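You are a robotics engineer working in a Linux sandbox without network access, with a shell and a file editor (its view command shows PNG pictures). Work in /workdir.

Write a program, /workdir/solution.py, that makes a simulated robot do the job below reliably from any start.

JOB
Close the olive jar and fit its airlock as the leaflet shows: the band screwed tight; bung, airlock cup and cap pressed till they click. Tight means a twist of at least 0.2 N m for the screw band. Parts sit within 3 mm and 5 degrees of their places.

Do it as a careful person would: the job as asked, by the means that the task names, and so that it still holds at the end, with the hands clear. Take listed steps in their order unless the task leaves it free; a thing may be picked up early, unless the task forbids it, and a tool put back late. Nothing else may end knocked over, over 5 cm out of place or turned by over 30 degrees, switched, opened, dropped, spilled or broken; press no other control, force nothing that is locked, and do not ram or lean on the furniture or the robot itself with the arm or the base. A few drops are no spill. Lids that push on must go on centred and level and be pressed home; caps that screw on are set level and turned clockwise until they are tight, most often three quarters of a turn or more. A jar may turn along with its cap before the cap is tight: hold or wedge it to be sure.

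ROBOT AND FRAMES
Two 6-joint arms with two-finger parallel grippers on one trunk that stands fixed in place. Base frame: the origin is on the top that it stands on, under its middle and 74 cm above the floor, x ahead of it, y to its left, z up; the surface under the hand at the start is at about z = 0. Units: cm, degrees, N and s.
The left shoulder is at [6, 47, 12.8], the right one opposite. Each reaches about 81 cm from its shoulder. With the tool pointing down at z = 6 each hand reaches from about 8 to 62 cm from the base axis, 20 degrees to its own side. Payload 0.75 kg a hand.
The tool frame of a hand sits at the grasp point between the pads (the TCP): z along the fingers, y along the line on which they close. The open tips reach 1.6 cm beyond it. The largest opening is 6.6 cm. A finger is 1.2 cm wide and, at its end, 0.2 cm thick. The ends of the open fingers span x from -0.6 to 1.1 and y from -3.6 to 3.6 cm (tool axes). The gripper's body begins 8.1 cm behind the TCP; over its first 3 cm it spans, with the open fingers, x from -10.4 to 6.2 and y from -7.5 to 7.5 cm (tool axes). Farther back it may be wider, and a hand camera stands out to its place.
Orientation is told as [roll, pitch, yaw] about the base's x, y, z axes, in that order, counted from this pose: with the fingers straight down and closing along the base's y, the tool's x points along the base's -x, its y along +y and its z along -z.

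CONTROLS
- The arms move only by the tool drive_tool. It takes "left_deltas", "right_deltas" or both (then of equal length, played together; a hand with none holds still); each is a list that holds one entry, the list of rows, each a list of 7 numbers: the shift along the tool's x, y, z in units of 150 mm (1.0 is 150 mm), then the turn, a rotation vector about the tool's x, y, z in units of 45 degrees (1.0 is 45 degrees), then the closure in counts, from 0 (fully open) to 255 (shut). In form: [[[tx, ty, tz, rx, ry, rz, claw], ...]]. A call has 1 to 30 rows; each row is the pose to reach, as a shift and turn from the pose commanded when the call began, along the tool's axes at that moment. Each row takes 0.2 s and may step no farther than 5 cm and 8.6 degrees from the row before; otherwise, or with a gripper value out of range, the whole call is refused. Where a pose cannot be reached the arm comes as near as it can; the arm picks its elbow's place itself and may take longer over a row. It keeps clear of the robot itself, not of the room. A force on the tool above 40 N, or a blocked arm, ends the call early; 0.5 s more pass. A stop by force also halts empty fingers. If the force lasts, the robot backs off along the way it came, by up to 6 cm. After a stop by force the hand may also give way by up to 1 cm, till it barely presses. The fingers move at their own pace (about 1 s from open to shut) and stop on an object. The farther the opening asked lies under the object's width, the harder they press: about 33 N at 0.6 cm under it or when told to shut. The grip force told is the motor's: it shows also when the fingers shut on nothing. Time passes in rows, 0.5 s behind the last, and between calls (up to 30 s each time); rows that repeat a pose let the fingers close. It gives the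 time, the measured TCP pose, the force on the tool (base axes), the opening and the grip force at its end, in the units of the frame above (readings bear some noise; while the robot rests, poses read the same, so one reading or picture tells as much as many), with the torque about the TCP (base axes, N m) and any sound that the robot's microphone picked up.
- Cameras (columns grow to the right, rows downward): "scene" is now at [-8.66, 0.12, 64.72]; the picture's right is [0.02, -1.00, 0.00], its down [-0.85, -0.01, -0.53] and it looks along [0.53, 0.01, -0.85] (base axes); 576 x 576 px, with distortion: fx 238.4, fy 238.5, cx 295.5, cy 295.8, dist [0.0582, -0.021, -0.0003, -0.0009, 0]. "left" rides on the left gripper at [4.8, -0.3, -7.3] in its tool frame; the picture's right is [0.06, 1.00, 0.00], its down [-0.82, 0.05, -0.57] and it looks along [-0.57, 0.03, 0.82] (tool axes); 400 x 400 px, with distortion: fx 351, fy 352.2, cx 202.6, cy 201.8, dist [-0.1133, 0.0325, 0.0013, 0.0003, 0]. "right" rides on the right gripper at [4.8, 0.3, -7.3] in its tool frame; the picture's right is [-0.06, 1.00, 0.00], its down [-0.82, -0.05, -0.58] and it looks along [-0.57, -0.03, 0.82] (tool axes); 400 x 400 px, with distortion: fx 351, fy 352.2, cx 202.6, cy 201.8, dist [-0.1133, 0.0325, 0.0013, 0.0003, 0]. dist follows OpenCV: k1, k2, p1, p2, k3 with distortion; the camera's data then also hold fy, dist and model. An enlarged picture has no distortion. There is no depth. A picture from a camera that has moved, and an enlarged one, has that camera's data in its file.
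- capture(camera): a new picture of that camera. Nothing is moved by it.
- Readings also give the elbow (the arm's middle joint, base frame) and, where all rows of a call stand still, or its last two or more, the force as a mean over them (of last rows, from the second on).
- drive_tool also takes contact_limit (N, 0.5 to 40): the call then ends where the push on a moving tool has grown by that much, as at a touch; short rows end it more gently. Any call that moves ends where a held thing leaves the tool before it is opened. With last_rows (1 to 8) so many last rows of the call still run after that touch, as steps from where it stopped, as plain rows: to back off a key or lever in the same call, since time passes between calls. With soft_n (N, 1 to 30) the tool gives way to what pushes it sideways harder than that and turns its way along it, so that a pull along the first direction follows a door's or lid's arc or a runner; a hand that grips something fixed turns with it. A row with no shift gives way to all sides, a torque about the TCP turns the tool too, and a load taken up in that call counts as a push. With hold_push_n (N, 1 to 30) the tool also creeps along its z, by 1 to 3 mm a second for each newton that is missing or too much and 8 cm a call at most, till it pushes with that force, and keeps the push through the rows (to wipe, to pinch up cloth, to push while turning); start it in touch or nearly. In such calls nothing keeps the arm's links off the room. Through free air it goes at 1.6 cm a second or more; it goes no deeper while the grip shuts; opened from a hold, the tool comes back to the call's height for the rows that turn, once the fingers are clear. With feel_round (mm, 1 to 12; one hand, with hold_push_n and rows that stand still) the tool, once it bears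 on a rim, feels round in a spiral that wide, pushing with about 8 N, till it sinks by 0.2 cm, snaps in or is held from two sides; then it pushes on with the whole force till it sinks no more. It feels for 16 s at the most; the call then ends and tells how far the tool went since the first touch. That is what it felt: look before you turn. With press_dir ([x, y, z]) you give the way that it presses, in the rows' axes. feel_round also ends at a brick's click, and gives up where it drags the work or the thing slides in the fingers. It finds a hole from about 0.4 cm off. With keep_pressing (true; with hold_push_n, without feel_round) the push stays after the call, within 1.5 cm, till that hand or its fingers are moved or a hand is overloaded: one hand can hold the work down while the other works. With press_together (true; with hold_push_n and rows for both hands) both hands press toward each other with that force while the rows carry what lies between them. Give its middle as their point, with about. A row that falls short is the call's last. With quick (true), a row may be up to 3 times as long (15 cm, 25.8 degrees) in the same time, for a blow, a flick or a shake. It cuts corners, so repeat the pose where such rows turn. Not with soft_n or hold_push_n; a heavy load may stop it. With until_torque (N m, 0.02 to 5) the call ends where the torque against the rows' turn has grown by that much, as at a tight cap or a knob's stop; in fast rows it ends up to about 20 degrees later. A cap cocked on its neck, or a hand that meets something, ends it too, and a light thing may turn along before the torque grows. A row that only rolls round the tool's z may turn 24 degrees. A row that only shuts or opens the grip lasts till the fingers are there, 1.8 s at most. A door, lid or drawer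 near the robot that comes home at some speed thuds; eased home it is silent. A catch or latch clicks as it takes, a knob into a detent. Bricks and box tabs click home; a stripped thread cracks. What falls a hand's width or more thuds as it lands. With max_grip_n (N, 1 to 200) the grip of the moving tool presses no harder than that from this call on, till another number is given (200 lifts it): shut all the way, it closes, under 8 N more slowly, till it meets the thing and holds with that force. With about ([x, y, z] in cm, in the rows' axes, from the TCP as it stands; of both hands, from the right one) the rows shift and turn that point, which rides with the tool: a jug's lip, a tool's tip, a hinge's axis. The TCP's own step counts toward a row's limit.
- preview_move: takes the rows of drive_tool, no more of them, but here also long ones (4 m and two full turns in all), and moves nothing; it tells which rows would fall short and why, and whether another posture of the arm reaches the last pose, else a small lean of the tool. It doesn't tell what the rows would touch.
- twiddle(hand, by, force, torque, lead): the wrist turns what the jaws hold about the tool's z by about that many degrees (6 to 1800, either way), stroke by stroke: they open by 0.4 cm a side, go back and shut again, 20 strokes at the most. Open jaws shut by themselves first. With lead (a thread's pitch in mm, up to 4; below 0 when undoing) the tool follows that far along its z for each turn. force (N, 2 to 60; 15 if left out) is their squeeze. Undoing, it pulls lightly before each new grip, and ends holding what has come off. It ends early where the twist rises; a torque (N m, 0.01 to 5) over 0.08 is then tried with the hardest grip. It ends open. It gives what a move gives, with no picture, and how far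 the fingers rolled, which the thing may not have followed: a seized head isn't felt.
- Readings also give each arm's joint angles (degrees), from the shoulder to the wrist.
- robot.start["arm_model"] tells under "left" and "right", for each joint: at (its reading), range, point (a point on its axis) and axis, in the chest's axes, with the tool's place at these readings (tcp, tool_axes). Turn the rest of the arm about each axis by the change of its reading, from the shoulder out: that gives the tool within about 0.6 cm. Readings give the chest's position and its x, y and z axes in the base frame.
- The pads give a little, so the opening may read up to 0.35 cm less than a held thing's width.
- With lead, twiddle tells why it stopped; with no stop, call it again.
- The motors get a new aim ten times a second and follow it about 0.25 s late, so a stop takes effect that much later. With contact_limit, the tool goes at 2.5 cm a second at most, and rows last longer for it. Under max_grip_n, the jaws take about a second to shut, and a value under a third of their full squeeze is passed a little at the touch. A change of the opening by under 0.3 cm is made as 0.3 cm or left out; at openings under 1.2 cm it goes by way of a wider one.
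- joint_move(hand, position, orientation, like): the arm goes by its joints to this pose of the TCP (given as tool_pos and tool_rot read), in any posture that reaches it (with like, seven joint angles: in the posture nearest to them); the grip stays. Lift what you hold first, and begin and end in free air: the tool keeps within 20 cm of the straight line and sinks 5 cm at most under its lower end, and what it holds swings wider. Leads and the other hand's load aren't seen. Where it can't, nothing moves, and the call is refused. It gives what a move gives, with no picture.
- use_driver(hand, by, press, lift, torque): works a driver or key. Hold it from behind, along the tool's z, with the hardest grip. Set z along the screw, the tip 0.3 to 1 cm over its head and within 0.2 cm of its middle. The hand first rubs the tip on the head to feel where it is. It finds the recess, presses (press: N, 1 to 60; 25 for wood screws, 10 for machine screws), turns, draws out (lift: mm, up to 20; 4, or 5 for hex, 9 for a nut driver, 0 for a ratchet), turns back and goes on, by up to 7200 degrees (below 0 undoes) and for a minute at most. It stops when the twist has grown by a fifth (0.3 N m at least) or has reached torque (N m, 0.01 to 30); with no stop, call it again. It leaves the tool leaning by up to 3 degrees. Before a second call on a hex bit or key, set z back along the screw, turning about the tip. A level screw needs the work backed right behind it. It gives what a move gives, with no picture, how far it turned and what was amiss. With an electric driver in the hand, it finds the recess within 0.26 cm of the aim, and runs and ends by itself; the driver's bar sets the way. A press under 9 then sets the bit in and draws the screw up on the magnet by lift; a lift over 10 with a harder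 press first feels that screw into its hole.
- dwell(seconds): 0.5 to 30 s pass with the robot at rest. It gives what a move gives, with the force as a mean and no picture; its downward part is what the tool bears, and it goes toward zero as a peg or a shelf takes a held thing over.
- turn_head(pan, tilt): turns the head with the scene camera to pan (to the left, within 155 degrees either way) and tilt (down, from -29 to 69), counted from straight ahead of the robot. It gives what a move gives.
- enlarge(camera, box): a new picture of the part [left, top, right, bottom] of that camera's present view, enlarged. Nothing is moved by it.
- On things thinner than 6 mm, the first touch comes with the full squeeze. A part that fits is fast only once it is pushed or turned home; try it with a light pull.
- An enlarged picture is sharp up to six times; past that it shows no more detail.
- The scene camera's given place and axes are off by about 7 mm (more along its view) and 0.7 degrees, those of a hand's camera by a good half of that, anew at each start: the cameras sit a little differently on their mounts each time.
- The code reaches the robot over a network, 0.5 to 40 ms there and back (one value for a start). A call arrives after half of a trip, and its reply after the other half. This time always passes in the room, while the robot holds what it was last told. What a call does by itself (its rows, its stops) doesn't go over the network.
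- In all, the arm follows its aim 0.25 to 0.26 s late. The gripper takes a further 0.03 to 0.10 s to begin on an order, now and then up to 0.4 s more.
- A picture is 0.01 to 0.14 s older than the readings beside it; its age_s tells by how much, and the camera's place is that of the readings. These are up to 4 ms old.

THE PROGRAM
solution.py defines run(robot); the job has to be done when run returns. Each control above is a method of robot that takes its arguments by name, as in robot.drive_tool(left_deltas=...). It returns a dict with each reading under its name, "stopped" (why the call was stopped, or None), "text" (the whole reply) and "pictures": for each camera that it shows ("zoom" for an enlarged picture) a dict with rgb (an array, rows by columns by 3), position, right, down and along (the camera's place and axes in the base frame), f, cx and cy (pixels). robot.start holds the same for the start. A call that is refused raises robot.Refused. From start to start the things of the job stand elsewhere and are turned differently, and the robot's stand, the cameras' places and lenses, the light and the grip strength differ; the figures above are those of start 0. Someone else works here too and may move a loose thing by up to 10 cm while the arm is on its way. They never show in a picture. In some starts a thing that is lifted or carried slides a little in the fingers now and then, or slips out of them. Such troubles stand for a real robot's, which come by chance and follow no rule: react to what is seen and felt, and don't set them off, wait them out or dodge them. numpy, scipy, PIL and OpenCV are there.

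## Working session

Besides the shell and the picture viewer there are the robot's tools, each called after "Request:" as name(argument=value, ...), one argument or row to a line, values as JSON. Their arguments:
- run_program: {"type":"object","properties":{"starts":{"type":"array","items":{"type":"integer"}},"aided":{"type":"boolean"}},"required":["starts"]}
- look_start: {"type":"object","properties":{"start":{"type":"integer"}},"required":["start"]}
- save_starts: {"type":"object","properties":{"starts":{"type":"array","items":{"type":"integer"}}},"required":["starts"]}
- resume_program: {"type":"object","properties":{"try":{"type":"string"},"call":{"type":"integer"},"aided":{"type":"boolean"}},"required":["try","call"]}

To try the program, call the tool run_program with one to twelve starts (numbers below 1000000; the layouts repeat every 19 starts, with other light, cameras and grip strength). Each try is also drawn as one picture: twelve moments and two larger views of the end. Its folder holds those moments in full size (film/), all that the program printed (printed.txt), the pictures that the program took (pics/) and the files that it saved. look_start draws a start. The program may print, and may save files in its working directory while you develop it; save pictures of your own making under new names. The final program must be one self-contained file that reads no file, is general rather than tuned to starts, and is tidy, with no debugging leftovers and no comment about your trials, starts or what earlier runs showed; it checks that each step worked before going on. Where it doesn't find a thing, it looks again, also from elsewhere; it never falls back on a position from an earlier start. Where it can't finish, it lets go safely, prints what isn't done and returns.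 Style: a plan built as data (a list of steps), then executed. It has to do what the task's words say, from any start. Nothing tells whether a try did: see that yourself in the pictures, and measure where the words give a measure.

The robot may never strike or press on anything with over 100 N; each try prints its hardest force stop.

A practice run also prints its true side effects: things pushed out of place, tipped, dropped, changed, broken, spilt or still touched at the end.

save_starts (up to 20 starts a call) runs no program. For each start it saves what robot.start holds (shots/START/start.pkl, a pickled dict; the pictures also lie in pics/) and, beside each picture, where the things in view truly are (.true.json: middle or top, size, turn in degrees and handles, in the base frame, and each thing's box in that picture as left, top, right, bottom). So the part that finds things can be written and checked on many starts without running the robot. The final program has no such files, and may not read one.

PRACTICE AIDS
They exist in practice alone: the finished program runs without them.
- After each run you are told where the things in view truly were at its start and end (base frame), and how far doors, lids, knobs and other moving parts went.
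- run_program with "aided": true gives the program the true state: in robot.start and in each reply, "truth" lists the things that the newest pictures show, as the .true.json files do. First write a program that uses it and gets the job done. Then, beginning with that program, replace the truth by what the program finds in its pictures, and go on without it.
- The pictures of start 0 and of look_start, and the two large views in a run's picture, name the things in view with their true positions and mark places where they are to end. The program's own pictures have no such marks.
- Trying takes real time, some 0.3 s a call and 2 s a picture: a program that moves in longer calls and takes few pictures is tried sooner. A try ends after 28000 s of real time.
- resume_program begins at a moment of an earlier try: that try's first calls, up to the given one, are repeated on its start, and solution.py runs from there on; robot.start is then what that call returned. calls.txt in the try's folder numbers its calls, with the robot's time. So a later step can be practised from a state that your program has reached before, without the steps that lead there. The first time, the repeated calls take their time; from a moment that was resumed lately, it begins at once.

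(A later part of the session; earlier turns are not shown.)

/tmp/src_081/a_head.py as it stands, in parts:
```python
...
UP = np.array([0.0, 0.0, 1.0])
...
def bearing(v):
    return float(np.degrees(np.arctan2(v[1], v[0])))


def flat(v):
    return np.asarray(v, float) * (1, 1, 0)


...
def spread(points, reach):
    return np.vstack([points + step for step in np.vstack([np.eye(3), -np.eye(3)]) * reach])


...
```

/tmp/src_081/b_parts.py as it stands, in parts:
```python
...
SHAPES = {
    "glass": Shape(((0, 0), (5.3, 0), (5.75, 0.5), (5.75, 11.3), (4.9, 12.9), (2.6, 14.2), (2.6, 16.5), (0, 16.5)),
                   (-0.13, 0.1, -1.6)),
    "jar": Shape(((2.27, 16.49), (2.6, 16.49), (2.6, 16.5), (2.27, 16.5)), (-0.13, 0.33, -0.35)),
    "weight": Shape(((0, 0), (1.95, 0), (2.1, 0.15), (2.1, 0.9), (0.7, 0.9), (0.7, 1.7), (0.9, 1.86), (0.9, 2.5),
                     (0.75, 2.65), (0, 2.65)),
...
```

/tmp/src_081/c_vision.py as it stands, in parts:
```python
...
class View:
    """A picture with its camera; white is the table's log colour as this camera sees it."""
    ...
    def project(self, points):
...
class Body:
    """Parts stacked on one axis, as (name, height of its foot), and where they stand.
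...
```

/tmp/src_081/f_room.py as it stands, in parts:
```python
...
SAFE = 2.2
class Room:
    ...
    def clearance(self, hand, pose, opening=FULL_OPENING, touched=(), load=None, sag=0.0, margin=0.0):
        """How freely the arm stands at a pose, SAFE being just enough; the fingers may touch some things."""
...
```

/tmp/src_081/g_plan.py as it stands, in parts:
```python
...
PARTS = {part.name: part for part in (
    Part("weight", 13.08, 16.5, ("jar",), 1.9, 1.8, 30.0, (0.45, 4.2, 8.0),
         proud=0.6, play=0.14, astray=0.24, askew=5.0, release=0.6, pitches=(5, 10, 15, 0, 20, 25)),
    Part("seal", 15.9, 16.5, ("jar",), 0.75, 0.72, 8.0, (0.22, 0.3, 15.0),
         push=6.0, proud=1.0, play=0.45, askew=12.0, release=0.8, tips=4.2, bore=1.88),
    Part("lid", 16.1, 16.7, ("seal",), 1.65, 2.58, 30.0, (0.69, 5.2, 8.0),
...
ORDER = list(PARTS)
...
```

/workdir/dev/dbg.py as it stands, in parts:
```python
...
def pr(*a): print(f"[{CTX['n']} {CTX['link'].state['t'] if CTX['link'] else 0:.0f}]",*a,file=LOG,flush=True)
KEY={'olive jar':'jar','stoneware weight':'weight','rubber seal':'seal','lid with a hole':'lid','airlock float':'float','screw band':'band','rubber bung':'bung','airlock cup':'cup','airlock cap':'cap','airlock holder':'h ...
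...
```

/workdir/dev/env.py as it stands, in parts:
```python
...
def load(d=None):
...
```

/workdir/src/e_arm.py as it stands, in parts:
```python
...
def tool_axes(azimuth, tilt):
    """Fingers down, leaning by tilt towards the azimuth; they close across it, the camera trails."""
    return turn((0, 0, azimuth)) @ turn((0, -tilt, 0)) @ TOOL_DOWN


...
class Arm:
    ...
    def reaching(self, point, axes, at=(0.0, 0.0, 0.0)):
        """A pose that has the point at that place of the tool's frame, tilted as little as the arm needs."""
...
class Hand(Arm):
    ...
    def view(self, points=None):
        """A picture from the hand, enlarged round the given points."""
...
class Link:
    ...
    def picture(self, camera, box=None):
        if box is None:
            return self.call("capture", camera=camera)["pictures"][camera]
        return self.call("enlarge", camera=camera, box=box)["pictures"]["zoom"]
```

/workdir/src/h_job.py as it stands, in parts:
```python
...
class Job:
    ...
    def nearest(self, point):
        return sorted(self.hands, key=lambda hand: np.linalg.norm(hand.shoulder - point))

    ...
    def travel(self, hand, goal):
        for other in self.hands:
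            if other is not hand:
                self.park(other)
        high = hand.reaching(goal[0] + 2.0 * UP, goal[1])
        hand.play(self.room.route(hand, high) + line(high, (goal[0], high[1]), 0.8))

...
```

View /tmp/jarmove087.png

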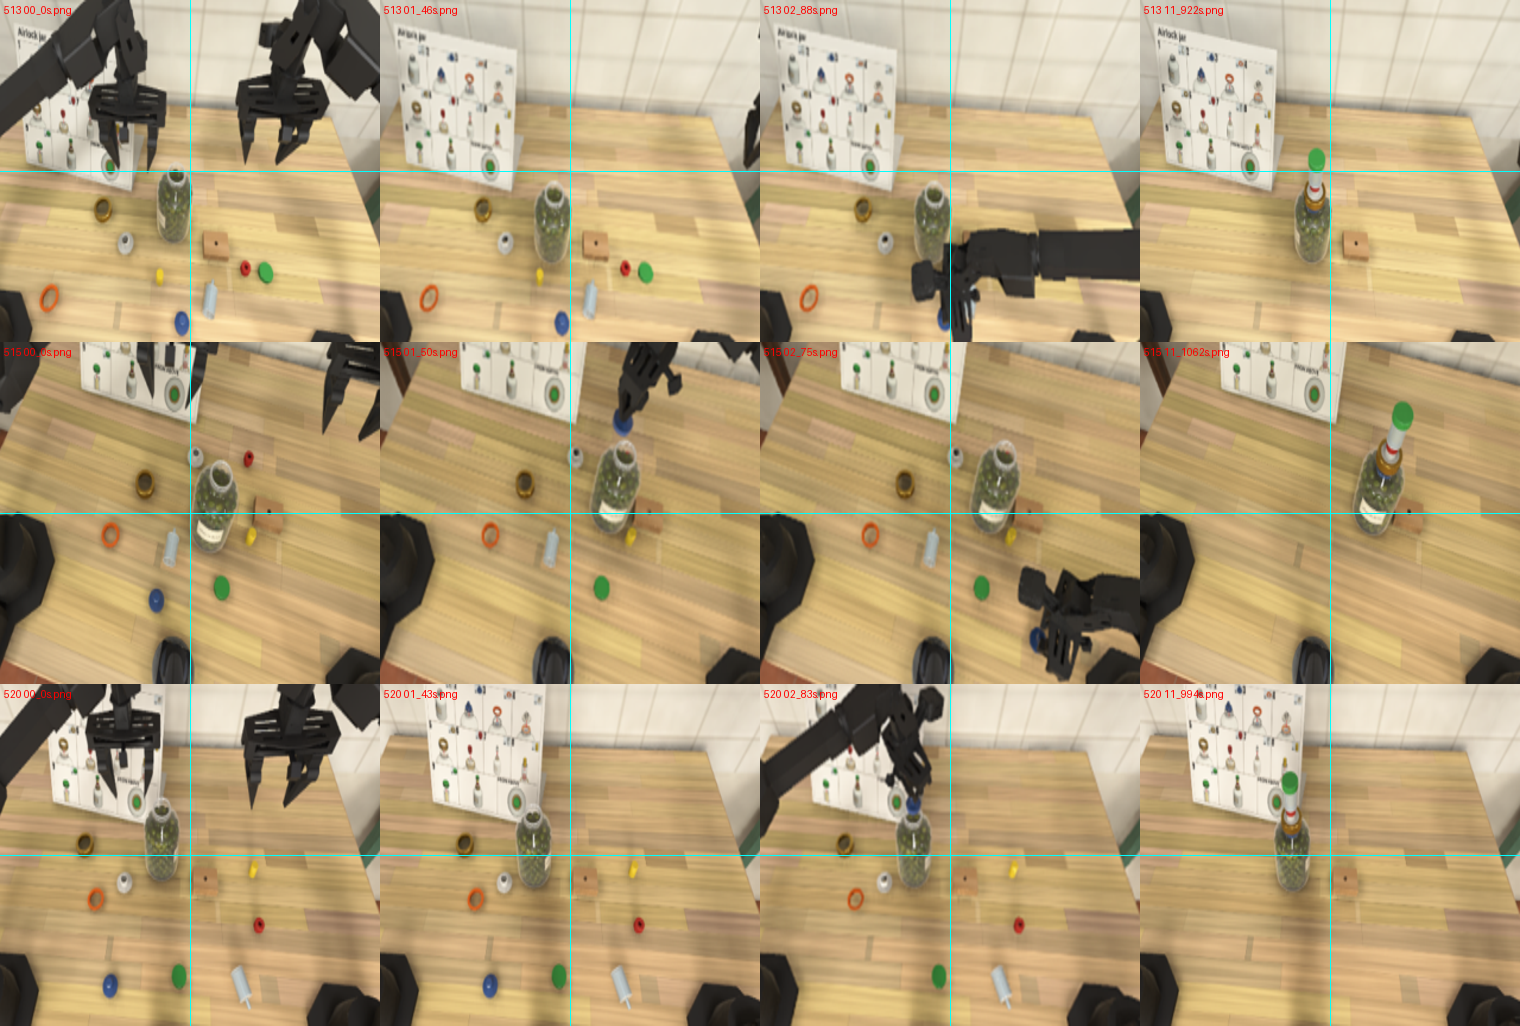

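```bash
cd /workdir && cat src/h_job.py | sed -n '331,$p'
```

```text
        for reach in (2.5, 0.8):
            seen, view = self.sight(hand, self.stack(*part.sits_on, part.name), reach, 0.05)
            if seen.support < 0.6:
                stacks = (self.stack(*part.sits_on, part.name, proud=0.9), self.stack(*part.sits_on))
                raised, bare = (fit(view, stack, reach, 1.0, 0.05) for stack in stacks)
                seen = max(seen, raised, bare, key=lambda stack: stack.support - 0.15 * (stack is bare))
            self.note_jar(hand, confirmed(seen, 0.25))
            if reach > 1.0:
                hand.settle(self.jar.at(height + 4.0), axes, 0.3)
        return hand

    def in_place(self, part):
        """Whether the part is where it belongs; if it lies askew on the jar, the room is told so."""
        body, miss, slant = self.gauge(self.come_over(part), part)
        if body.support > 0.5:
            if miss[2] < part.proud and sideways(miss) < part.astray and slant < part.askew:
                self.offsets[part.name] = flat(miss)
                return True
            self.room.things.setdefault(part.name, body)
        return False

    # -- handling a part

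    def take(self, hand, part, axes):
        """Pick the part up and give it as it lay; gives None if it lies otherwise than was thought."""
        body = self.room.things[part.name]
        rise = body.hull()[:, 2].max() - body.at(part.pinch)[2] + part.bite + 0.7
        hand.claw = 255.0 * (1 - part.gape(body) / FULL_OPENING)
        looks = [hand.reaching(body.at(part.pinch), axes, far * IN_VIEW + (rise - 1.5) * UP) for far in (1, 0.7, 0.4)]
        self.travel(hand, max(looks, key=lambda pose: min(self.room.clearance(hand, pose), SAFE)))
        usual = body.loose and not body.upset
        for reach in (None, 1.0, 0.6, 0.6, 0.6):
            before = body
            body = self.sight(hand, body, reach, reach if usual else 5.0)[0] if reach else self.recognise(hand, body)
            if angle(body.axis, before.axis) > 25.0 or sideways(body.middle - before.middle) > 3.0:
                self.room.things[part.name] = resting(body, body.rest) if body.loose and body.rest is not None else body
                return None
            usual &= body.rest is not None
            self.room.things[part.name] = body = hand.level(confirmed(body)) if usual else confirmed(body)
            if body.lying:
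                axes = turn((bearing(body.axis) - bearing(before.axis)) * UP) @ axes
            goal = part.pose(body, axes)[0]
            if reach and sideways(goal - hand.pos) < 0.13 and np.linalg.norm(turn_vector(axes @ hand.axes.T)) < 2.0:
                break
            hand.stroke(*part.pose(body, axes, rise))
        hand.shift(goal + 0.15 * UP - hand.pos, 0.6)
        hand.grip(0.0, part.force)
        if hand.opening < 0.5 * part.width - 0.2:
            raise Trouble(f"the fingers have missed the {part.name}")
        hand.held, self.hold = body, part
        del self.room.things[part.name]
        self.room.in_vain.clear()
        hand.shift(5.0 * UP)
        hand.refit_load(hand.view(spread(hand.held.hull(), 0.9)))
        return body

    @staticmethod
    def carrying(hand, body, axes, clear=0.0):
        """The pose near the given axes that brings the held part to where the body is, raised by clear."""
        axes = turn(swing(axes @ hand.load.axis, body.axis)) @ axes
        return body.pos - axes @ hand.load.pos + clear * UP, axes

    def set_down(self, hand, part, spot, axes):
        """Put the held part on the table; a flat one that comes down on its edge is drawn along until it lies.

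        If it has slid up between the fingers, their tips are the first to come down."""
        shape, (pos, axes) = SHAPES[part.name], self.carrying(hand, spot, axes)
        table = spot.pos[2] - shape.foot_height(spot.slant)
        pos[2] = max(pos[2], table - FINGER_TIP * axes[2, 2])
        self.travel(hand, (pos + 4.0 * UP, axes))
        hand.settle(pos + 1.5 * UP, axes, 0.5, contact_limit=20.0)
        way = [(pos - 0.8 * UP, axes)]
        if shape.radius > 0.75 * shape.height and 20.0 < spot.slant < 115.0:
            back = -heading(bearing(spot.axis))
            sink = shape.foot_height(spot.slant) + part.pinch * (spot.axis[2] - 1.0) - 0.3
            way = [(pos + 0.7 * UP, axes), (pos + 2.5 * back - 0.7 * UP, axes),
                   (pos + 4.0 * back - sink * UP, turn(swing(axes[:, 2], -UP) / 2) @ axes)]
        for pose in way:
            for _ in range(2):
                stopped = hand.play(line(hand.pose, pose, 0.3), contact_limit=8.0)["stopped"]
                if not stopped or hand.pos[2] < pos[2] + 0.7:
                    break
        self.room.things[part.name] = resting(hand.held, spot.slant)
        hand.let_go(2.2)
        hand.shift(6.0 * UP)

    def relay(self, wanted):
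        """Bring a part nearer to being seated: right way up, or within reach of a hand that can seat it.

        If no hand can get at it, a part that lies in the way is moved, or else the fingers go in very close."""
        neighbours = [(other, 0.0) for name, other in self.room.things.items() if name in PARTS and other.loose
                      and 0.0 < sideways(other.middle - wanted.middle) < 8.0]
        for body, margin in [(wanted, 0.0), *neighbours, (wanted, -0.6), (wanted, -1.3)]:
            if grasps := self.ways_to_lift(body, margin):
                break
        else:
            raise Trouble(f"no hand can get at the {wanted.name}")
        hold = PARTS[body.name].suiting(body)
        takers = [] if body.upset else [way[:2] for way in self.ways_to_seat(hold)[:6]]
        hand, pitch, spot, axes = self.way_down(hold, body, grasps, takers)
        if lay := self.take(hand, hold, grasps[hand, pitch]):
            table = lay.loose * (lay.pos[2] - resting(lay, lay.slant).pos[2])
            self.set_down(hand, hold, spot.moved(table * UP), axes)
            if body.upset:
                self.survey()

    def fetch(self, part):
        """Take the part with a grasp that can seat it, by way of other places if need be; gives hand and axes."""
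        for _ in range(7):
            body = self.find(part.name)
            self.room.in_vain.append(body.middle)
            ways = [] if body.upset else self.ways_to_seat(part)
            ways = ((hand, self.grasp(hand, part, body, pitch), axes) for hand, pitch, axes in ways)
            hand, axes, seat_axes = next((way for way in ways if way[1] is not None), (None, None, None))
            if not hand:
                self.relay(body)
            elif self.take(hand, part, axes):
                return hand, seat_axes
        raise Trouble(f"no grasp can seat the {part.name}")

    def approach(self, hand, part, axes):
        """Bring the held part near the jar and find the jar's top; a doubtful sighting calls for another."""
        self.jar.pos = self.sightings.get(hand, self.jar.pos)
        for pose, reach in zip(self.lookouts(hand, part, axes), (3.0, 5.0, 3.0, 5.0)):
            self.travel(hand, pose)
            seen = self.sight(hand, self.stack(*part.sits_on), reach, 1.5)[0]
            if seen.support > 0.55:
                expected, self.jar.pos = self.jar.pos, hand.level(seen).pos
                if seen.support > 0.75 or np.linalg.norm(self.jar.pos - expected) < 2.0:
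                    return
        raise Trouble(f"the place of the {part.name} is not to be seen")

    def align(self, hand, part, axes, bias):
        """Bring the held part into line just above its entry, less a bias; gives how far it is above its seat."""
        stack = self.stack(*part.sits_on)
        hand.settle(*backed(self.carrying(hand, stack, axes, part.entry + part.look[0]), part.look[1]), 0.2)
        stack, view = self.sight(hand, stack, 1.0, 1.5)
        mate = refine(view, replace(confirmed(stack), parts=stack.parts[-1:]), 0.05,
                      [hand.held, replace(stack, parts=stack.parts[:-1])][:len(stack.parts)], (0.3, 0.3, 0.01))
        offset = np.clip(flat(mate.pos - stack.pos), -0.15, 0.15) - bias
        stack = hand.level(stack)
        for within in np.linspace(0.07, 0.16, 7):
            hand.settle(*self.carrying(hand, stack.moved(offset), axes, part.entry + part.hover), 0.05)
            stack = self.note_jar(hand, confirmed(self.sight(hand, stack, 0.4, 0.1)[0], 0.4))
            miss = hand.held.pos - stack.at(part.seat) - offset
            if sideways(miss) < within:
                break
        if sideways(miss) > 0.5:
            raise Trouble(f"the {part.name} does not come into line with its place")
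        return miss[2]

    def insert(self, part):
        """Fetch a part, lower it into its place and let go of it.

        If it ends off the axis, the next aim allows for that; if it catches on a rim, the next aim is a new one."""
        hand, axes = self.fetch(part)
        self.clicks[part.name] = self.link.clicks
        self.room.stack_top = stack_height(ORDER[:ORDER.index(part.name)])
        self.approach(hand, part, axes)
        grasp, bias = hand.load, np.zeros(3)
        for play in part.play * np.linspace(1.0, 1.5, 6):
            self.descents += 1
            hand.bear_down(self.align(hand, part, axes, bias) - part.short, part.push)
            _, miss, slant = self.gauge(hand, part)
            hand.ease()
            if miss[2] > part.proud and part.feel:
                hand.feel(part.feel)
                _, miss, slant = self.gauge(hand, part)
            if miss[2] < part.proud and sideways(miss) < play and slant < part.askew + 5.0:
                hand.let_go(part.release)
                self.room.stack_top = max(self.room.stack_top, part.top)
                hand.shift((self.jar.at(self.room.stack_top)[2] + 1.5 - hand.fingers().middle[2]) * UP, 0.8)
                return
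            bias = bias + 0.7 * flat(miss) if miss[2] < part.proud else 0.09 * heading(137.5 * self.descents)
            hand.shift((part.entry + 1.5 - part.seat - miss[2]) * UP, 0.8)
            if angle(grasp.axis, hand.load.axis) > 20.0 or (hand.load.pos - grasp.pos) @ grasp.axis > 0.7:
                break
        raise Trouble(f"the {part.name} does not go into its place")

    def press(self, hand, body, spot, opening, force, drag=None):
        """Press with the finger tips on a spot, told in the body's frame, and drag it if told how.

        Gives whether the tips stayed on the spot."""
        axes = hand.axes

        def pose_over(target, clear=1.5):
            return target.pos + target.frame() @ spot + clear * UP - FINGER_TIP * axes[:, 2], axes

        hand.grip(opening)
        body = self.hover(hand, body, pose_over, 0.12)
        hand.bear_down(hand.pos[2] - pose_over(body, -0.2)[0][2], force)
        stayed = hand.pos[2] > pose_over(body, -0.6)[0][2]
        if drag:
            drag()
        hand.ease()
        hand.shift(2.0 * UP, 0.8)
        hand.stroke(*pose_over(body, 2.5))
        return stayed

    def bring_near(self):
        """If the jar stands too far out, slide it nearer, for it is too heavy to lift."""
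        for _ in range(4):
            if self.remoteness(self.jar.pos) < JAR_RANGE + self.pushed:
                return
            way = self.way_to_push(2.0) or self.way_to_push(0.0)
            if not way:
                return
            hand, poses, goal = way
            hand.claw = 0.0
            self.travel(hand, poses[0])
            hand.play(line(poses[0], poses[-1], 0.5))
            hand.play(line(hand.pose, poses[0], 1.0))
            self.jar.pos, self.sightings, self.pushed = goal, {}, True
            self.survey()

    # -- the steps of the plan

    def put(self, part):
        """Set a part in its place, unless it is there."""
        if part.name not in self.clicks or part.name in self.room.things or not self.in_place(part):
            self.turned = 0.0
            self.insert(part)
            if not self.in_place(part):
                raise Trouble(f"the {part.name} does not lie in its place")

    def flatten(self, part):
        """Press a part down, then again where it stands high; where it rides on the rim it is dragged off it."""
        hand, top = self.come_over(part), SHAPES[part.name].height * UP
        self.press(hand, self.seat(part), top, part.tips, 12.0)
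        for force in (8.0, 10.0, 12.0, 14.0, None):
            body, _, slant = self.gauge(hand, part)
            if confirmed(body) and slant < (1.5 if force else 3.0):
                return
            if force:
                low = unit(flat(body.axis))
                drag = partial(hand.shift, 0.05 * force * low, 0.1) if slant > 4.5 else None
                self.press(hand, body, top - part.aside * low, 0.0, force, drag)
                hand.grip(part.tips)
        self.room.things[part.name] = body
        self.insert(part)
        raise Trouble(f"the {part.name} had to be set in anew")

    def centre(self, part):
        """Drag a part until it hangs near the jar's axis and near that of the stack, which is a little off it.

        Little of the part shows, so the hand aims by the stack."""
        hand, stack = self.come_over(part), self.stack(*part.sits_on)
        offset = self.offsets[part.sits_on[0]]
        offset = unit(offset) * min(sideways(offset), 0.15)
        for limit in np.linspace(0.7 * PLACE_LIMIT, PLACE_LIMIT, 8):
            stack, view = self.sight(hand, stack, 0.6, 1.5)
            seat = Body(((part.name, 0.0),), confirmed(stack).at(part.seat), stack.axis)
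            miss = flat(confirmed(fit(view, seat, 0.6, 0.05, 0.05, [stack])).pos - seat.pos)
            if max(sideways(miss), sideways(miss + offset)) < limit:
                return
            stack, way = self.note_jar(hand, stack), -miss - offset / 2
            low_corner = 0.5 * np.tanh(-20.0 * hand.axes[2, 0]) * hand.axes[:, 0]
            self.press(hand, stack, part.top * UP + miss + way / 2 - low_corner, 0.0, 1.0, partial(hand.nudge, way))
        raise Trouble(f"the {part.name} hangs off the axis")

    def click(self, part):
        """Press a part until its click is heard, harder after each press that did not slide off."""
        force, top = 8.0, SHAPES[part.name].height * UP
        while self.link.clicks == self.clicks[part.name]:
            if force > 26.0:
                raise Trouble(f"the {part.name} does not click")
            force += 3.5 if self.press(self.come_over(part), self.seat(part), top, part.tips, force) else 1.0

    def screw(self, part):
        """Turn the band clockwise, stroke by stroke, pressing the jar on the table so that it stays put.

        It is tight when it has gone down its thread and a fresh stroke meets the torque at once."""
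        hand, axes = self.way_to_screw(part)
        self.jar.pos = self.sightings.get(hand, self.jar.pos)
        body = self.seat(part).moved(part.short * UP)
        hand.claw = 0.0
        self.travel(hand, hand.reaching(body.middle, axes, IN_VIEW))
        body = hand.level(confirmed(self.sight(hand, body, 2.5, 3.0)[0]))
        for _ in range(15):
            hand.play(line(hand.pose, part.pose(body, axes, 3.0), 3.0))
            body = self.hover(hand, body, lambda band: part.pose(band, axes, 2.2), 0.15)
            hand.bear_down(hand.pos[2] - part.pose(body, axes)[0][2])
            hand.grip(0.0)
            hand.bear_down(0.0, SCREW_PUSH)
            went, resisted = hand.twist(body.at(part.pinch), STROKE, SCREW_TORQUE)
            self.turned += went
            hand.ease()
            hand.grip(FULL_OPENING)
            hand.shift(3.0 * UP, 0.8)
            if resisted and went < 20.0 and self.turned > THREAD:
                return
        raise Trouble(f"the {part.name} does not get tight")

    # -- running the plan

    def withdraw(self):
        """Get the hands clear and empty."""
        for hand in self.hands:
            if not hand.parked and self.room.things:
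                hand.retreat()
            hand.fold()
            if hand.load:
                with suppress(Trouble):
                    hand.refit_load(hand.view(spread(hand.held.hull(), 2.0)))
                pitch = round(np.degrees(np.arctan2(-hand.load.axis[0], -hand.load.axis[2])))
                self.set_down(hand, self.hold, *self.way_down(self.hold, hand.held, [(hand, pitch)])[2:])

    def start_afresh(self, plan, step):
        """Chart the table anew; gives the step that puts the part now due, or an earlier one that has come off."""
        self.withdraw()
        self.survey()
        for hand in self.hands:
            if not hand.calibrated:
                hand.calibrate()
        self.bring_near()
        due = ORDER.index(plan[step][1])
        while due and ORDER[due - 1] in self.room.things and not self.in_place(PARTS[ORDER[due - 1]]):
            due -= 1
        return plan.index(("put", ORDER[due]))

    def execute(self, plan):
        """Work through the steps, starting afresh after each trouble; gives those that are not done."""
        step = 0
        for _ in range(TROUBLES):
            try:
                step = self.start_afresh(plan, step)
                for action, name in plan[step:]:
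                    getattr(self, action)(PARTS[name])
                    step += 1
                break
            except Trouble as trouble:
                print(f"{' '.join(plan[step])}: {trouble}")
                if self.link.knocks >= KNOCKS:
                    break
        for _ in range(4):
            try:
                self.withdraw()
                for hand in self.hands:
                    self.park(hand)
                break
            except Trouble as trouble:
                print(f"withdrawing: {trouble}")
        return plan[step:]


def run(robot):
    left = Job(robot).execute(PLAN)
    print("not done: " + ", ".join(" ".join(step) for step in left) if left else "done")
```

```bash
cd /workdir && cat dev/mk.sh; echo ----; cat dev/full.py; echo ----; cat dev/x_cap.py; echo ----; ls dev; for s in 512 513 514 515 516 517 518 519 520 521 522 523; do echo -n "$s: "; tail -1 runs/087_start$s/calls.txt; done
```

```text
#!/bin/bash
cd /workdir; cat src/[a-y]_*.py dev/dbg.py "${@/#/dev/}" > solution.py; python3 -m py_compile solution.py
----
_run=run
def run(robot):
    try: _run(robot)
    except Exception: pr(traceback.format_exc()); print(traceback.format_exc()[-300:])
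    finally: dump()
----

_call2=Link.call
def call2(self,name,**a):
    r=_call2(self,name,**a)
    for t in r.get('truth',[]) if name in('capture','enlarge') else []:
        if t['name']=='airlock cap' and CTX.get('cap')!=(c:=(t['centre'],t['tilt'])): CTX['cap']=c; pr('   CAP',c,t['yaw'])
    return r
Link.call=call2
_sd=Job.set_down
def sd(self,hand,part,spot,axes):
    pr('SETDOWN',hand.side,'spot',spot.pos,'slant',round(spot.slant),'tool z',axes[:,2],'load axis',hand.load.axis,'load pos',hand.load.pos); _sd(self,hand,part,spot,axes)
Job.set_down=sd
@experiment
def run(robot):
    job=midjob(robot,'cap')
    pr(job.execute(PLAN[PLAN.index(('put','cap')):]))
----
c1.py
c2.py
dbg.py
dbgroute.py
e1.py
e10.py
e2.py
e3.py
e4.py
e5.py
e6.py
e7.py
e8.py
e9.py
ed.py
env.py
fe2.py
fe3.py
fe4.py
feas.py
fin.sh
firsts.py
flip.py
full.py
hc.py
l1.py
l2.py
l3.py
l4.py
l5.py
l6.py
l7.py
l8.py
l9.py
lf.py
lib0.py
mk.sh
mont.py
ov.py
p1.py
p2.py
p3.py
p304.py
p314.py
p314b.py
p4.py
p5.py
p6.py
p7.py
prof.py
r9.py
sh.py
sim.py
sq.py
t1.py
t10.py
t11.py
t12.py
t13.py
t14.py
t15.py
t16.py
t17.py
t18.py
t19.py
t2.py
t20.py
t21.py
t22.py
t23.py
t24.py
t25.py
t26.py
t27.py
t28.py
t29.py
t3.py
t30.py
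t31.py
t32.py
t33.py
t34.py
t35.py
t36.py
t37.py
t38.py
t4.py
t5.py
t6.py
t7.py
t8.py
t9.py
t_far.py
t_moved.py
t_push.py
t_re.py
t_sc.py
t_sc2.py
wd.py
wst.py
x_bung.py
x_cap.py
x_flip.py
x_float.py
x_fold.py
x_jm.py
x_looks.py
x_push.py
x_sealgrip.py
x_slide.py
x_stand.py
x_survey.py
x_three.py
x_tumble.py
x_up.py
512: 397 770.2 s drive_tool
513: 471 922.3 s drive_tool
514: 412 762.6 s drive_tool
515: 542 1061.8 s drive_tool
516: 431 807.1 s drive_tool
517: 468 888.5 s drive_tool
518: 528 983.0 s drive_tool
519: 439 809.6 s drive_tool
520: 498 993.5 s drive_tool
521: 527 1023.7 s drive_tool
522: 489 878.4 s drive_tool
523: 369 688.2 s drive_tool
```

```bash
cd /workdir && cat dev/dbg.py | head -120; echo; grep -n "class Link" -A 62 solution.py; python3 - <<'E'
import json,glob
f=sorted(glob.glob('shots/*/**/*.true.json',recursive=True))[0]
print(f); print(json.dumps(json.load(open(f)))[:900])
E
```

```text
import pickle, sys, time, traceback
np.set_printoptions(precision=2, suppress=True, linewidth=160)
LOG=open('log.txt','w'); SAVED=[]; CTX={'tag':'','link':None,'n':0}
def pr(*a): print(f"[{CTX['n']} {CTX['link'].state['t'] if CTX['link'] else 0:.0f}]",*a,file=LOG,flush=True)
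KEY={'olive jar':'jar','stoneware weight':'weight','rubber seal':'seal','lid with a hole':'lid','airlock float':'float','screw band':'band','rubber bung':'bung','airlock cup':'cup','airlock cap':'cap','airlock holder':'holder','leaflet':'leaflet'}
def plain(v): return dict(vars(v)) if hasattr(v,'pos') else [plain(x) for x in v] if isinstance(v,(list,tuple)) and v and hasattr(v[0],'pos') else v
def keep(tag,view,**kw): SAVED.append(dict(tag=tag,n=CTX['n'],view=dict(vars(view)),**{k:plain(v) for k,v in kw.items()}))
def dump(): pickle.dump(SAVED,open('saved.pkl','wb'))
def show(h,tag=''):
    s=h.link.state
    pr(tag,'p',h.pos,'F',h.reading('contact_force'),s.get(h.side+'_mean force'),'M',h.reading('moment'),'w',h.opening,h.reading('grasp_force'))
_fit=fit
def fit(view,model,reach,depth,lean,others=()):
    out=_fit(view,model,reach,depth,lean,others); name='+'.join(n for n,_ in model.parts) if hasattr(model,'parts') else 'fingers'
    keep(name,view,guess=model,body=out,others=list(others),args=(reach,depth,lean))
    pr(f'  fit#{len(SAVED)-1}',name,'moved',out.middle-model.middle,'turn',swing(model.axis,out.axis) if hasattr(model,'parts') else '','at',out.pos,f'sup {out.support:.2f}', f'fill {fill(view,out,others):.2f}' if hasattr(model,'parts') else '', f'rel {others[0].pos-out.at(others[0].pos[2]-out.pos[2])}' if others else '')
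    return out
_call=Link.call
def call(self,name,**a):
    CTX['link']=self; CTX['n']+=1
    r=_call(self,name,**a)
    if r.get('stopped'): pr('STOP',r['stopped'])
    if name not in('capture','enlarge'):
        lines=[l for l in r['text'].split('\n') if not l.startswith(('left_','right_','t:','chest','head','stopped in')) and l.strip() and 'joints allow' not in l]
        if lines: pr('TEXT',' | '.join(lines)[:400])
    if 'truth' in r and name in('capture','enlarge'):
        T={KEY[t['name']]:t for t in r['truth']}; CTX.setdefault('T',{}).update(T); J=CTX['T'].get('jar')
        if J:
            near=[f"{k} {np.array(t['centre'])-flat(J['centre'])} tilt {t['tilt']}"+(f" yaw {t['yaw']}" if k=='band' else '') for k,t in T.items() if t['centre'][2]>10 and k!='leaflet']
            if 'jar' in T and T['jar']['centre']+[T['jar']['yaw'],T['jar']['tilt']]!=CTX.get('J'): CTX['J']=T['jar']['centre']+[T['jar']['yaw'],T['jar']['tilt']]; near.append(f"JAR {CTX['J']}")
            near=[x for x in near if x not in CTX.get('near',[])]; CTX['near']=CTX.get('near',[])[-12:]+near
            if near: pr('   TRUE','; '.join(near))
    return r
Link.call=call
def traced(cls,*names):
    for n in names:
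        def wrap_(f,n=n):
            def g(self,*a,**k):
                pr(n,*[x.side if isinstance(x,Hand) else x.name if isinstance(x,Part) else x for x in a if isinstance(x,(str,int,float,Hand,Part))])
                return f(self,*a,**k)
            return g
        if hasattr(cls,n): setattr(cls,n,wrap_(getattr(cls,n)))
traced(Job,'take','align','relay','put','screw','press','in_place','start_afresh','centre','flatten','click','set_down','approach','come_over')
_gauge=Job.gauge
def gauge(self,h,n):
    x,m,b=_gauge(self,h,n); pr('GAUGE',n.name,'held' if h.load else 'free',m,f'slant {b:.1f} sup {x.support:.2f} w {h.opening}'); return x,m,b
Job.gauge=gauge
_bear=Hand.bear_down
def bear(self,depth,force=0.0):
    p=self.pos; r=_bear(self,depth,force); pr(f'bear {depth:.2f} {force} went',self.pos-p,'F',self.reading('contact_force')); return r
Hand.bear_down=bear
_feel=Hand.feel
def feel(self,w):
    p=self.pos; _feel(self,w); pr(f'FEEL {w} went',self.pos-p)
Hand.feel=feel
_play=Hand.play
def play(self,poses,**o):
    r=_play(self,poses,**o)
    if 'until_torque' in o: show(self,f'STROKE q6 {self.joints[5]}')
    return r
Hand.play=play
_survey=Job.survey
def survey(self):
    _survey(self); pr('SURVEY',' '.join(f"{n}{b.middle[:2]}s{b.slant:.0f}:{b.support:.2f}" for n,b in self.room.things.items()),'fix',len(self.room.fixtures))
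Job.survey=survey
_init=Trouble.__init__
def tinit(self,*a): Exception.__init__(self,*a); pr('TROUBLE',*a)
Trouble.__init__=tinit
_parts=Chart.parts; _jars=Chart.jars
def quiet(f):
    def g(self,*a):
        global fit
        loud=fit; fit=_fit
        if f is _parts: keep('chart',self.view)
        try: return f(self,*a)
        finally: fit=loud
    return g
Chart.parts=quiet(_parts); Chart.jars=quiet(_jars)

def from_truth(job,things):
    T={KEY[t['name']]:t for t in things}; cols=[]
    for n,t in T.items():
        c=np.array(t['centre'],float)
        if n=='leaflet':
            for a in np.arange(-21,21.1,3):
                for b in np.arange(-9,9.1,3): cols.append((*(c+a*heading(t['yaw'])+b*heading(t['yaw']+90))[:2],2,26.5*(1-abs(b)/9.65)))
        elif n=='holder': cols+=[(c[0],c[1]+d,3.4,2.2) for d in(-1.5,1.5)]
        elif n=='cup' and t['tilt']>45: ax=heading(t['yaw']+CUPSIGN); job.room.things[n]=Body(((n,0.),),c-3.5*ax,ax)
        else: job.room.things[n]=Body(((n,0.),),flat(c))
    job.room.fixtures=np.array(cols)
CUPSIGN=-90
def resumed(robot):
    if 'arm_model' not in robot.start:
        robot.start['arm_model']={'left':{'point':[0,[6,47,0]]},'right':{'point':[0,[6,-47,0]]}}
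    if len(robot.start.get('pictures',()))<3:
        robot.start['pictures']={s:robot.capture(camera=s)['pictures'][s] for s in('left','right','scene')}
    return robot
def midjob(robot,upto):
    job=Job(robot); names=list(PARTS); job.placed=names[:names.index(upto)]; job.clicks={n:-1 for n in job.placed}
    job.room.stack_top=max([16.5]+[PARTS[n].seat+SHAPES[n].height for n in job.placed])
    T={KEY[t['name']]:t for t in robot.capture(camera='scene')['truth']}
    for h in job.hands:
        if not h.parked: h.grip(6.6); h.shift(4*UP)
    job.room.things={'jar':Body((('jar',0.),),flat(T['jar']['centre']))}
    job.survey()
    for h in job.hands: h.grip(6.6); h.calibrate()
    return job
def experiment(f):
    def run(robot):
        try: f(resumed(robot))
        except Exception: pr(traceback.format_exc()); print(traceback.format_exc()[-400:])
        finally: dump()
    return run
_nudge=Hand.nudge
def nudge(self,s):
    p=self.pos; n=CTX['n']; _nudge(self,s); pr('NUDGE',s,'went',self.pos-p,'calls',CTX['n']-n)
Hand.nudge=nudge

1087:class Link:
1088-    """The robot, with its latest readings, the clicks it has heard and the knocks that have stopped it."""
1089-
1090-    def __init__(self, robot):
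1091-        self.robot, self.state, self.clicks, self.knocks = robot, dict(robot.start), 0, 0
1092-        self.hands = [Hand(self, side) for side in ("left", "right")]
1093-
1094-    def call(self, name, **arguments):
1095-        try:
1096-            reply = getattr(self.robot, name)(**arguments)
1097-        except self.robot.Refused as refusal:
1098-            raise Trouble(f"the robot refused: {refusal}") from refusal
1099-        self.state.update(reply)
1100-        self.clicks += any(text.startswith("heard") and "snap" in text for text in reply["text"].splitlines())
1101-        return reply
1102-
1103-    def picture(self, camera, box=None):
1104-        if box is None:
1105-            return self.call("capture", camera=camera)["pictures"][camera]
1106-        return self.call("enlarge", camera=camera, box=box)["pictures"]["zoom"]
1107-
1108-
1109-# ---------------------------------------------------------------- the room
1110-
1111-def block(*spans):
1112-    """Points that fill a box."""
1113-    lines = [np.linspace(low, high, int((high - low) / 3.0) + 2) for low, high in spans]
1114-    return np.stack(np.meshgrid(*lines), -1).reshape(-1, 3)
1115-
1116-
1117-GRIPPER_BODY = np.vstack([block((-3.5, 3.5), (-7.5, 7.5), (-13.5, -8.1)), block((-10.4, -4), (-2.5, 2.5), (-13, -8.1)),
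1118-                          block((3, 6.4), (-1.6, 1.6), (-11, -6.5)), block((-3, 3), (-3.5, 3.5), (-23, -15))])
1119-SAFE = 2.2
1120-
1121-
1122-class Room:
1123-    """What stands on the table; obstacles are upright columns, as rows of x, y, radius and top."""
1124-
1125-    def __init__(self, hands):
1126-        self.things, self.fixtures, self.stack_top = {}, np.zeros((0, 4)), SHAPES["jar"].height
1127-        self.in_vain = []               # where hands have gone for a part since one was last taken
1128-        self.robot = np.array([(0, 0, 6, 3), (0, 0, 2.8, 70)]
1129-                              + [(*hand.shoulder[:2], *size) for hand in hands for size in ((10, 2), (8, 20))])
1130-
1131-    def on_table(self, point, radius):
1132-        """Whether a thing of that radius can stand there."""
1133-        apart = np.linalg.norm(self.robot[:, :2] - point[:2], axis=1) - self.robot[:, 2]
1134-        return bool(apart.min() > radius and -8.0 < point[0] < 66.0 and abs(point[1]) < 68.0)
1135-
1136-    def plausible(self, body):
1137-        """Whether a part can lie there: on the table, and not where hands have gone for it in vain again and again."""
1138-        visits = sum(sideways(body.middle - place) < 2.0 for place in self.in_vain)
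1139-        return self.on_table(body.middle, -2.0) and visits < 3
1140-
1141-    def columns(self, without, caution):
1142-        rows = []
1143-        for name, body in self.things.items():
1144-            if name in without:
1145-                continue
1146-            if name == "jar":
1147-                rows += [(*body.pos[:2], *size) for size in ((5.75, 12.5), (4.6, 14.2), (3.0, self.stack_top))]
1148-            else:
1149-                low, high = body.span
shots/0/pics/000_left.true.json
{"time_s": 0.0, "things": [{"name": "olive jar", "centre": [35.8, -1.9, 8.3], "size": [11.5, 11.5, 16.5], "yaw": -153.0, "tilt": 0, "foot_top_z": [0.0, 16.5], "box": [15, 66, 168, 242]}, {"name": "stoneware weight", "centre": [14.0, -5.2, 1.3], "size": [4.2, 4.2, 2.6], "yaw": -83.0, "tilt": 0, "foot_top_z": [0.0, 2.7]}, {"name": "rubber seal", "centre": [15.7, 34.1, 0.4], "size": [5.2, 5.2, 0.8], "yaw": 129.0, "tilt": 0, "foot_top_z": [0.0, 0.8]}, {"name": "lid with a hole", "centre": [29.0, 13.6, 1.1], "size": [5.2, 5.2, 2.2], "yaw": -144.0, "tilt": 0, "foot_top_z": [0.0, 2.2], "box": [245, 27, 303, 87]}, {"name": "airlock float", "centre": [21.8, 1.8, 1.7], "size": [2.2, 2.2, 3.4], "yaw": -37.0, "tilt": 0, "foot_top_z": [0.0, 3.4]}, {"name": "screw band", "centre": [36.6, 23.0, 0.9], "size": [6.0, 6.0, 1.8], "yaw": -67.0, "tilt": 0, "foot_top_z": [0.0, 1.8], "box": [324, 109, 390, 148]
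```

```bash
cd /workdir && grep -n "def twist" -A 32 solution.py; grep -n "def view" -A 16 solution.py; sed -n 1,40p src/b_parts.py
```

```text
997:    def twist(self, point, degrees, torque):
998-        """Turn clockwise about a point, up to a torque; gives how far it went and whether it met that torque."""
999-        before = bearing(self.axes[:, 1])
1000-        way = self.glide(self.pose, point, np.r_[0, 0, 0, -UP * degrees / 30], 30, [SHOULDER, ELBOW])
1001-        stopped = self.play(way, until_torque=torque)["stopped"]
1002-        return (before - bearing(self.axes[:, 1]) + 90.0) % 360.0 - 90.0, "torque grew" in (stopped or "")
1003-
1004-    def ease(self):
1005-        """Take back what the command has gone beyond the touch."""
1006-        pos, axes = self.forward(self.joints - self.strain)
1007-        self.strain[:] = 0.0
1008-        self.play(line(self.pose, self.drawn_in(pos + 0.3 * UP, axes, 1.0), 0.8))
1009-
1010-    def retreat(self):
1011-        """Get clear of whatever the hand is at, as well as the arm can."""
1012-        for _ in range(0 if self.load else 4):
1013-            with suppress(Trouble):
1014-                self.let_go(0.6)
1015-                if self.reading("grasp_force") < 1.0:
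1016-                    break
1017-        with suppress(Trouble):
1018-            self.ease()
1019-        with suppress(Trouble):
1020-            rise = np.clip(35.0 - self.pos[2], 0.0, 4.0) * UP
1021-            self.play(line(self.pose, self.reaching(*self.drawn_in(self.pos + rise, self.axes, 2.6)), 1.5))
1022-
1023-    def fold(self):
1024-        """Bend an elbow that is all but straight, or has swung through; only a move by the joints can do that."""
1025-        if self.joints[ELBOW] < JOINT_LOW[ELBOW]:
1026-            pos, axes = self.reaching(*self.drawn_in(self.pos + 2.0 * UP, self.axes, 4.0))
1027-            angles = Rotation.from_matrix(self.lean_at(pos).T @ axes @ TOOL_DOWN).as_euler("xyz", degrees=True)
1028-            self.link.call("joint_move", hand=self.side, position=pos.tolist(), orientation=angles.tolist(),
1029-                           like=list(self.reading("joint angles")))
1044:    def view(self, points=None):
1045-        """A picture from the hand, enlarged round the given points."""
1046-        box = None
1047-        if points is not None:
1048-            box = frame_round(self.camera.project((points - self.pos) @ self.axes - self.mount), self.camera.size, 100)
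1049-        view = View(self.link.picture(self.side, box), self.camera.white)
1050-        lean = self.lean_at(self.pos)
1051-        view.eye = self.pos + lean @ (view.eye - self.pos) + self.axes @ self.mount
1052-        view.axes = lean @ view.axes
1053-        view.fingers = self.fingers().shadows(view)
1054-        return view
1055-
1056-    def calibrate(self):
1057-        """Learn the camera's colour cast from the table, and its true place from the open fingers."""
1058-        view = self.view()
1059-        self.camera.white = view.white = table_white(view)
1060-        found = fit(view, self.fingers(), 1.8, 2.5, 0.5)
# ---------------------------------------------------------------- the parts

@dataclass(frozen=True)
class Shape:
    """A part as it looks."""
    profile: tuple              # closed and counter-clockwise, as (radius, height)
    tint: tuple                 # logs against the table: red over green, blue over green, least brightness
    rests: tuple = (0,)         # slants of its axis with which it can rest on a level top, the usual one first
    ovals: tuple = (0.0,)       # shares of its width by which it may give in a grip

    @property
    def radius(self):
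        return max(r for r, _ in self.profile)

    @property
    def height(self):
        return max(z for _, z in self.profile)

    def foot_height(self, slant):
        """How high its foot is when it touches a level top at that slant."""
        return max(r * np.sin(np.radians(slant)) - z * np.cos(np.radians(slant)) for r, z in self.profile)


SHAPES = {
    "glass": Shape(((0, 0), (5.3, 0), (5.75, 0.5), (5.75, 11.3), (4.9, 12.9), (2.6, 14.2), (2.6, 16.5), (0, 16.5)),
                   (-0.13, 0.1, -1.6)),
    "jar": Shape(((2.27, 16.49), (2.6, 16.49), (2.6, 16.5), (2.27, 16.5)), (-0.13, 0.33, -0.35)),
    "weight": Shape(((0, 0), (1.95, 0), (2.1, 0.15), (2.1, 0.9), (0.7, 0.9), (0.7, 1.7), (0.9, 1.86), (0.9, 2.5),
                     (0.75, 2.65), (0, 2.65)),
                    (-0.42, 0.76, -1.6), (0, 127, 180)),
    "seal": Shape(((1.88, 0), (2.08, 0), (2.18, 0.1), (2.18, 0.6), (2.6, 0.6), (2.6, 0.8), (1.88, 0.8)),
                  (0.55, -0.55, -1.6), (0, 180)),
    "lid": Shape(((0.95, 0), (1.7, 0), (1.82, 0.12), (1.82, 0.6), (2.6, 0.6), (2.6, 0.78), (1.29, 0.78), (1.29, 2.2),
                  (1.05, 2.2), (0.95, 2.1)),
                 (-0.13, 0.28, -1.6), (0, 133, 180)),
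    "band": Shape(((2.72, 0), (3.0, 0), (3.0, 1.68), (2.88, 1.8), (2.2, 1.8), (2.2, 1.61), (2.72, 1.61)),
                  (0.18, -0.8, -1.6), (0, 90, 180)),
    "bung": Shape(((0.48, 0), (0.8, 0), (0.92, 0.2), (0.92, 1.2), (1.4, 1.2), (1.4, 2.5), (1.3, 2.6), (0.615, 2.6),
                   (0.48, 2.465)),
                  (1.05, 0.0, -1.6), (0, 64, 90, 180), (0.0, 0.07, 0.14, 0.2, 0.26, 0.31)),
```

```bash
cd /workdir && cat > dev/x_end.py <<'E'

@experiment
def run(robot):
    """Measure the end state of an earlier try from the truth, touching nothing."""
    job=Job(robot); T={}
    def note(r): T.update({KEY[t['name']]:t for t in r['truth']})
    note(robot.capture(camera='scene'))
    J=flat(T['jar']['centre']); job.room.things={'jar':Body((('jar',0.),),J)}; job.room.stack_top=25.5
    whole=View(job.link.picture('scene'))
    for z,size in((15,40),(17,20),(23,24)):
        u,v=whole.project([J+z*UP])[0]; note(robot.enlarge(camera='scene',box=[int(u-size),int(v-size),int(u+size),int(v+size)]))
    need=lambda:[n for n in ORDER if n not in T]
    hand=job.nearest(J)[0]; b=bearing(J-hand.shoulder)
    for z,tilt,aside,far in((17,15,0,16),(24,0,0,12),(17,45,30,13),(22,60,-20,12),(22,70,20,12),(17,25,-50,15),(24,25,60,10),(23,80,0,11)):
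        if not need(): break
        try:
            pose=hand.reaching(J+z*UP,tool_axes(b+aside,tilt),np.array([-1-0.6*(far-7.5),0,far]))
            if job.room.clearance(hand,pose)<SAFE: continue
            job.travel(hand,pose)
            note(robot.capture(camera=hand.side))
            for h in(15,17,23): hand.view(spread((J+h*UP)[None],3.0)); T.update(CTX['T'])
        except Trouble as t: pr(t)
    for n in ORDER:
        if n in T:
            c=np.array(T[n]['centre'])-flat(T['jar']['centre']); c[2]-=PARTS[n].seat+SHAPES[n].height/2
            print(f"{n} {10*np.linalg.norm(c):.1f}mm/{T[n]['tilt']}deg",end='; ')
    print('unseen:',need())
E
dev/mk.sh x_end.py && echo ok
```

```text
ok
```

Request:
resume_program(
  try="087_start523",
  call=369,
  aided=true,
)

```text
start 523: the program ran to its end; ended at 718 s after 43 calls; force stops 0; side effects: none; picture: runs/088_start523/film.png
truly, at the start (base frame, cm): olive jar middle [19.6, -4.5, 8.3], turned -38.0 degrees; stoneware weight middle [31.6, 6.3, 1.3], turned 93.0 degrees; rubber seal middle [37.8, -15.9, 0.4], turned 16.0 degrees; lid with a hole middle [7.3, -18.0, 1.1], turned 111.0 degrees; airlock float middle [32.7, -35.2, 1.7], turned 36.0 degrees; screw band middle [20.4, 24.1, 0.9], turned -84.0 degrees; rubber bung middle [13.8, -28.1, 1.3], turned -131.0 degrees; airlock cup middle [1.8, -32.0, 1.8], turned -53.0 degrees; airlock cap middle [24.1, -30.6, 0.6], turned 20.0 degrees; leaflet middle [53.0, 23.1, 13.3], turned -83.0 degrees; airlock holder middle [25.5, -21.0, 1.1], turned -90.0 degrees
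truly, at the end (base frame, cm): olive jar middle [19.5, -4.5, 8.3], turned -38.0 degrees; lid with a hole middle [19.5, -4.4, 17.2], turned 98.0 degrees; screw band middle [19.5, -4.5, 16.2], turned -73.0 degrees; rubber bung middle [19.5, -4.4, 18.4], turned 95.0 degrees; airlock cup middle [19.5, -4.4, 21.4], turned -116.0 degrees; airlock cap middle [19.5, -4.4, 24.6], turned 51.0 degrees; airlock holder middle [25.5, -21.0, 1.1], turned -90.0 degrees; leaflet middle [53.0, 23.1, 13.3], turned -83.0 degrees
weight 1.0mm/0deg; lid 1.0mm/0deg; band 0.3mm/0deg; bung 1.0mm/0deg; cup 1.0mm/0deg; cap 1.0mm/0deg; unseen: ['seal', 'float']
```

```bash
cd /workdir && python3 - <<'E'
import glob, json, numpy as np, cv2
from PIL import Image, ImageDraw
tiles=[]
for s in range(512,524):
    fs=sorted(glob.glob(f'runs/087_start{s}/pics/*_zoom.png'))
    zs=[json.load(open(f[:-4]+'.json')) for f in fs]
    key=[k for k in zs[0] if 'pos' in k][0]
    z=np.array([j[key][2] for j in zs])
    low=np.where(z<20)[0]
    # last picture high up before the last low group (the cap's pick)
    i=low[-1]
    while z[i]<28: i-=1
    n=int(fs[i].split('/')[-1][:3])
    print(s,'pic',n,'call',n-1,open(f'runs/087_start{s}/calls.txt').read().split('\n')[n-2], 'z',z[i].round(1))
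    im=Image.open(fs[i]).convert('RGB').resize((300,300)); ImageDraw.Draw(im).text((4,4),f'{s} call {n-1}',fill='red'); tiles.append(im)
M=Image.new('RGB',(1200,900))
for k,im in enumerate(tiles): M.paste(im,(k%4*300,k//4*300))
M.save('/tmp/float087.png')
E
```

```text
512 pic 384 call 383 383 749.8 s drive_tool z 34.0
513 pic 470 call 469 469 917.0 s drive_tool z 32.6
514 pic 401 call 400 400 740.2 s drive_tool z 65.1
515 pic 544 call 543  z 34.7
516 pic 424 call 423 423 792.4 s enlarge z 33.5
517 pic 456 call 455 455 868.2 s enlarge z 33.7
518 pic 524 call 523 523 973.6 s drive_tool z 34.3
519 pic 436 call 435 435 802.4 s drive_tool z 33.2
520 pic 487 call 486 486 973.2 s drive_tool z 32.6Traceback (most recent call last):
  File "<stdin>", line 14, in <module>
IndexError: list index out of range
```

View /tmp/float087.png

```text
The path /tmp/float087.png does not exist. Please provide a valid path.
```

```bash
cd /workdir && cat runs/087_start512/pics/384_zoom.json; echo; python3 - <<'E'
import glob, json, numpy as np, cv2
from PIL import Image, ImageDraw
tiles=[]
for s in range(512,524):
    fs=sorted(glob.glob(f'runs/087_start{s}/pics/*_zoom.png'))
    calls=[l.split() for l in open(f'runs/087_start{s}/calls.txt') if l.split()[-1]=='enlarge']
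    zs=[json.load(open(f[:-4]+'.json')) for f in fs]
    key=[k for k in zs[0] if 'pos' in k][0]
    z=np.array([j[key][2] for j in zs])
    i=np.where(z<20)[0][-1]
    while not 28<z[i]<50: i-=1
    print(s,len(fs),len(calls),fs[i].split('/')[-1],calls[i],z[i].round(1))
    im=Image.open(fs[i]).convert('RGB').resize((300,300)); ImageDraw.Draw(im).text((4,4),f'{s} call {calls[i][0]}',fill='red'); tiles.append(im)
M=Image.new('RGB',(1200,900))
for k,im in enumerate(tiles): M.paste(im,(k%4*300,k//4*300))
M.save('/tmp/float087.png')
E
```

```text
{"position": [20.65, 15.45, 33.99], "right": [0.8806, 0.4737, 0.0098], "down": [0.2791, -0.5354, 0.7971], "along": [0.3829, -0.6992, -0.6037], "f": 874.4, "cx": 206.8, "cy": 524.0, "age_s": 0.026}
512 108 108 384_zoom.png ['345', '675.4', 's', 'enlarge'] 34.0
513 118 118 470_zoom.png ['424', '847.6', 's', 'enlarge'] 32.6
514 108 108 394_zoom.png ['350', '663.5', 's', 'enlarge'] 34.1
515 140 140 544_zoom.png ['495', '986.6', 's', 'enlarge'] 34.7
516 109 109 424_zoom.png ['378', '717.9', 's', 'enlarge'] 33.5
517 120 120 456_zoom.png ['411', '786.9', 's', 'enlarge'] 33.7
518 128 128 524_zoom.png ['475', '891.2', 's', 'enlarge'] 34.3
519 104 104 436_zoom.png ['390', '724.2', 's', 'enlarge'] 33.2
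520 126 126 487_zoom.png ['440', '899.5', 's', 'enlarge'] 32.6
521 132 132 536_zoom.png ['489', '964.2', 's', 'enlarge'] 34.3
522 121 121 461_zoom.png ['414', '746.8', 's', 'enlarge'] 34.6
523 96 96 373_zoom.png ['330', '623.9', 's', 'enlarge'] 34.4
```

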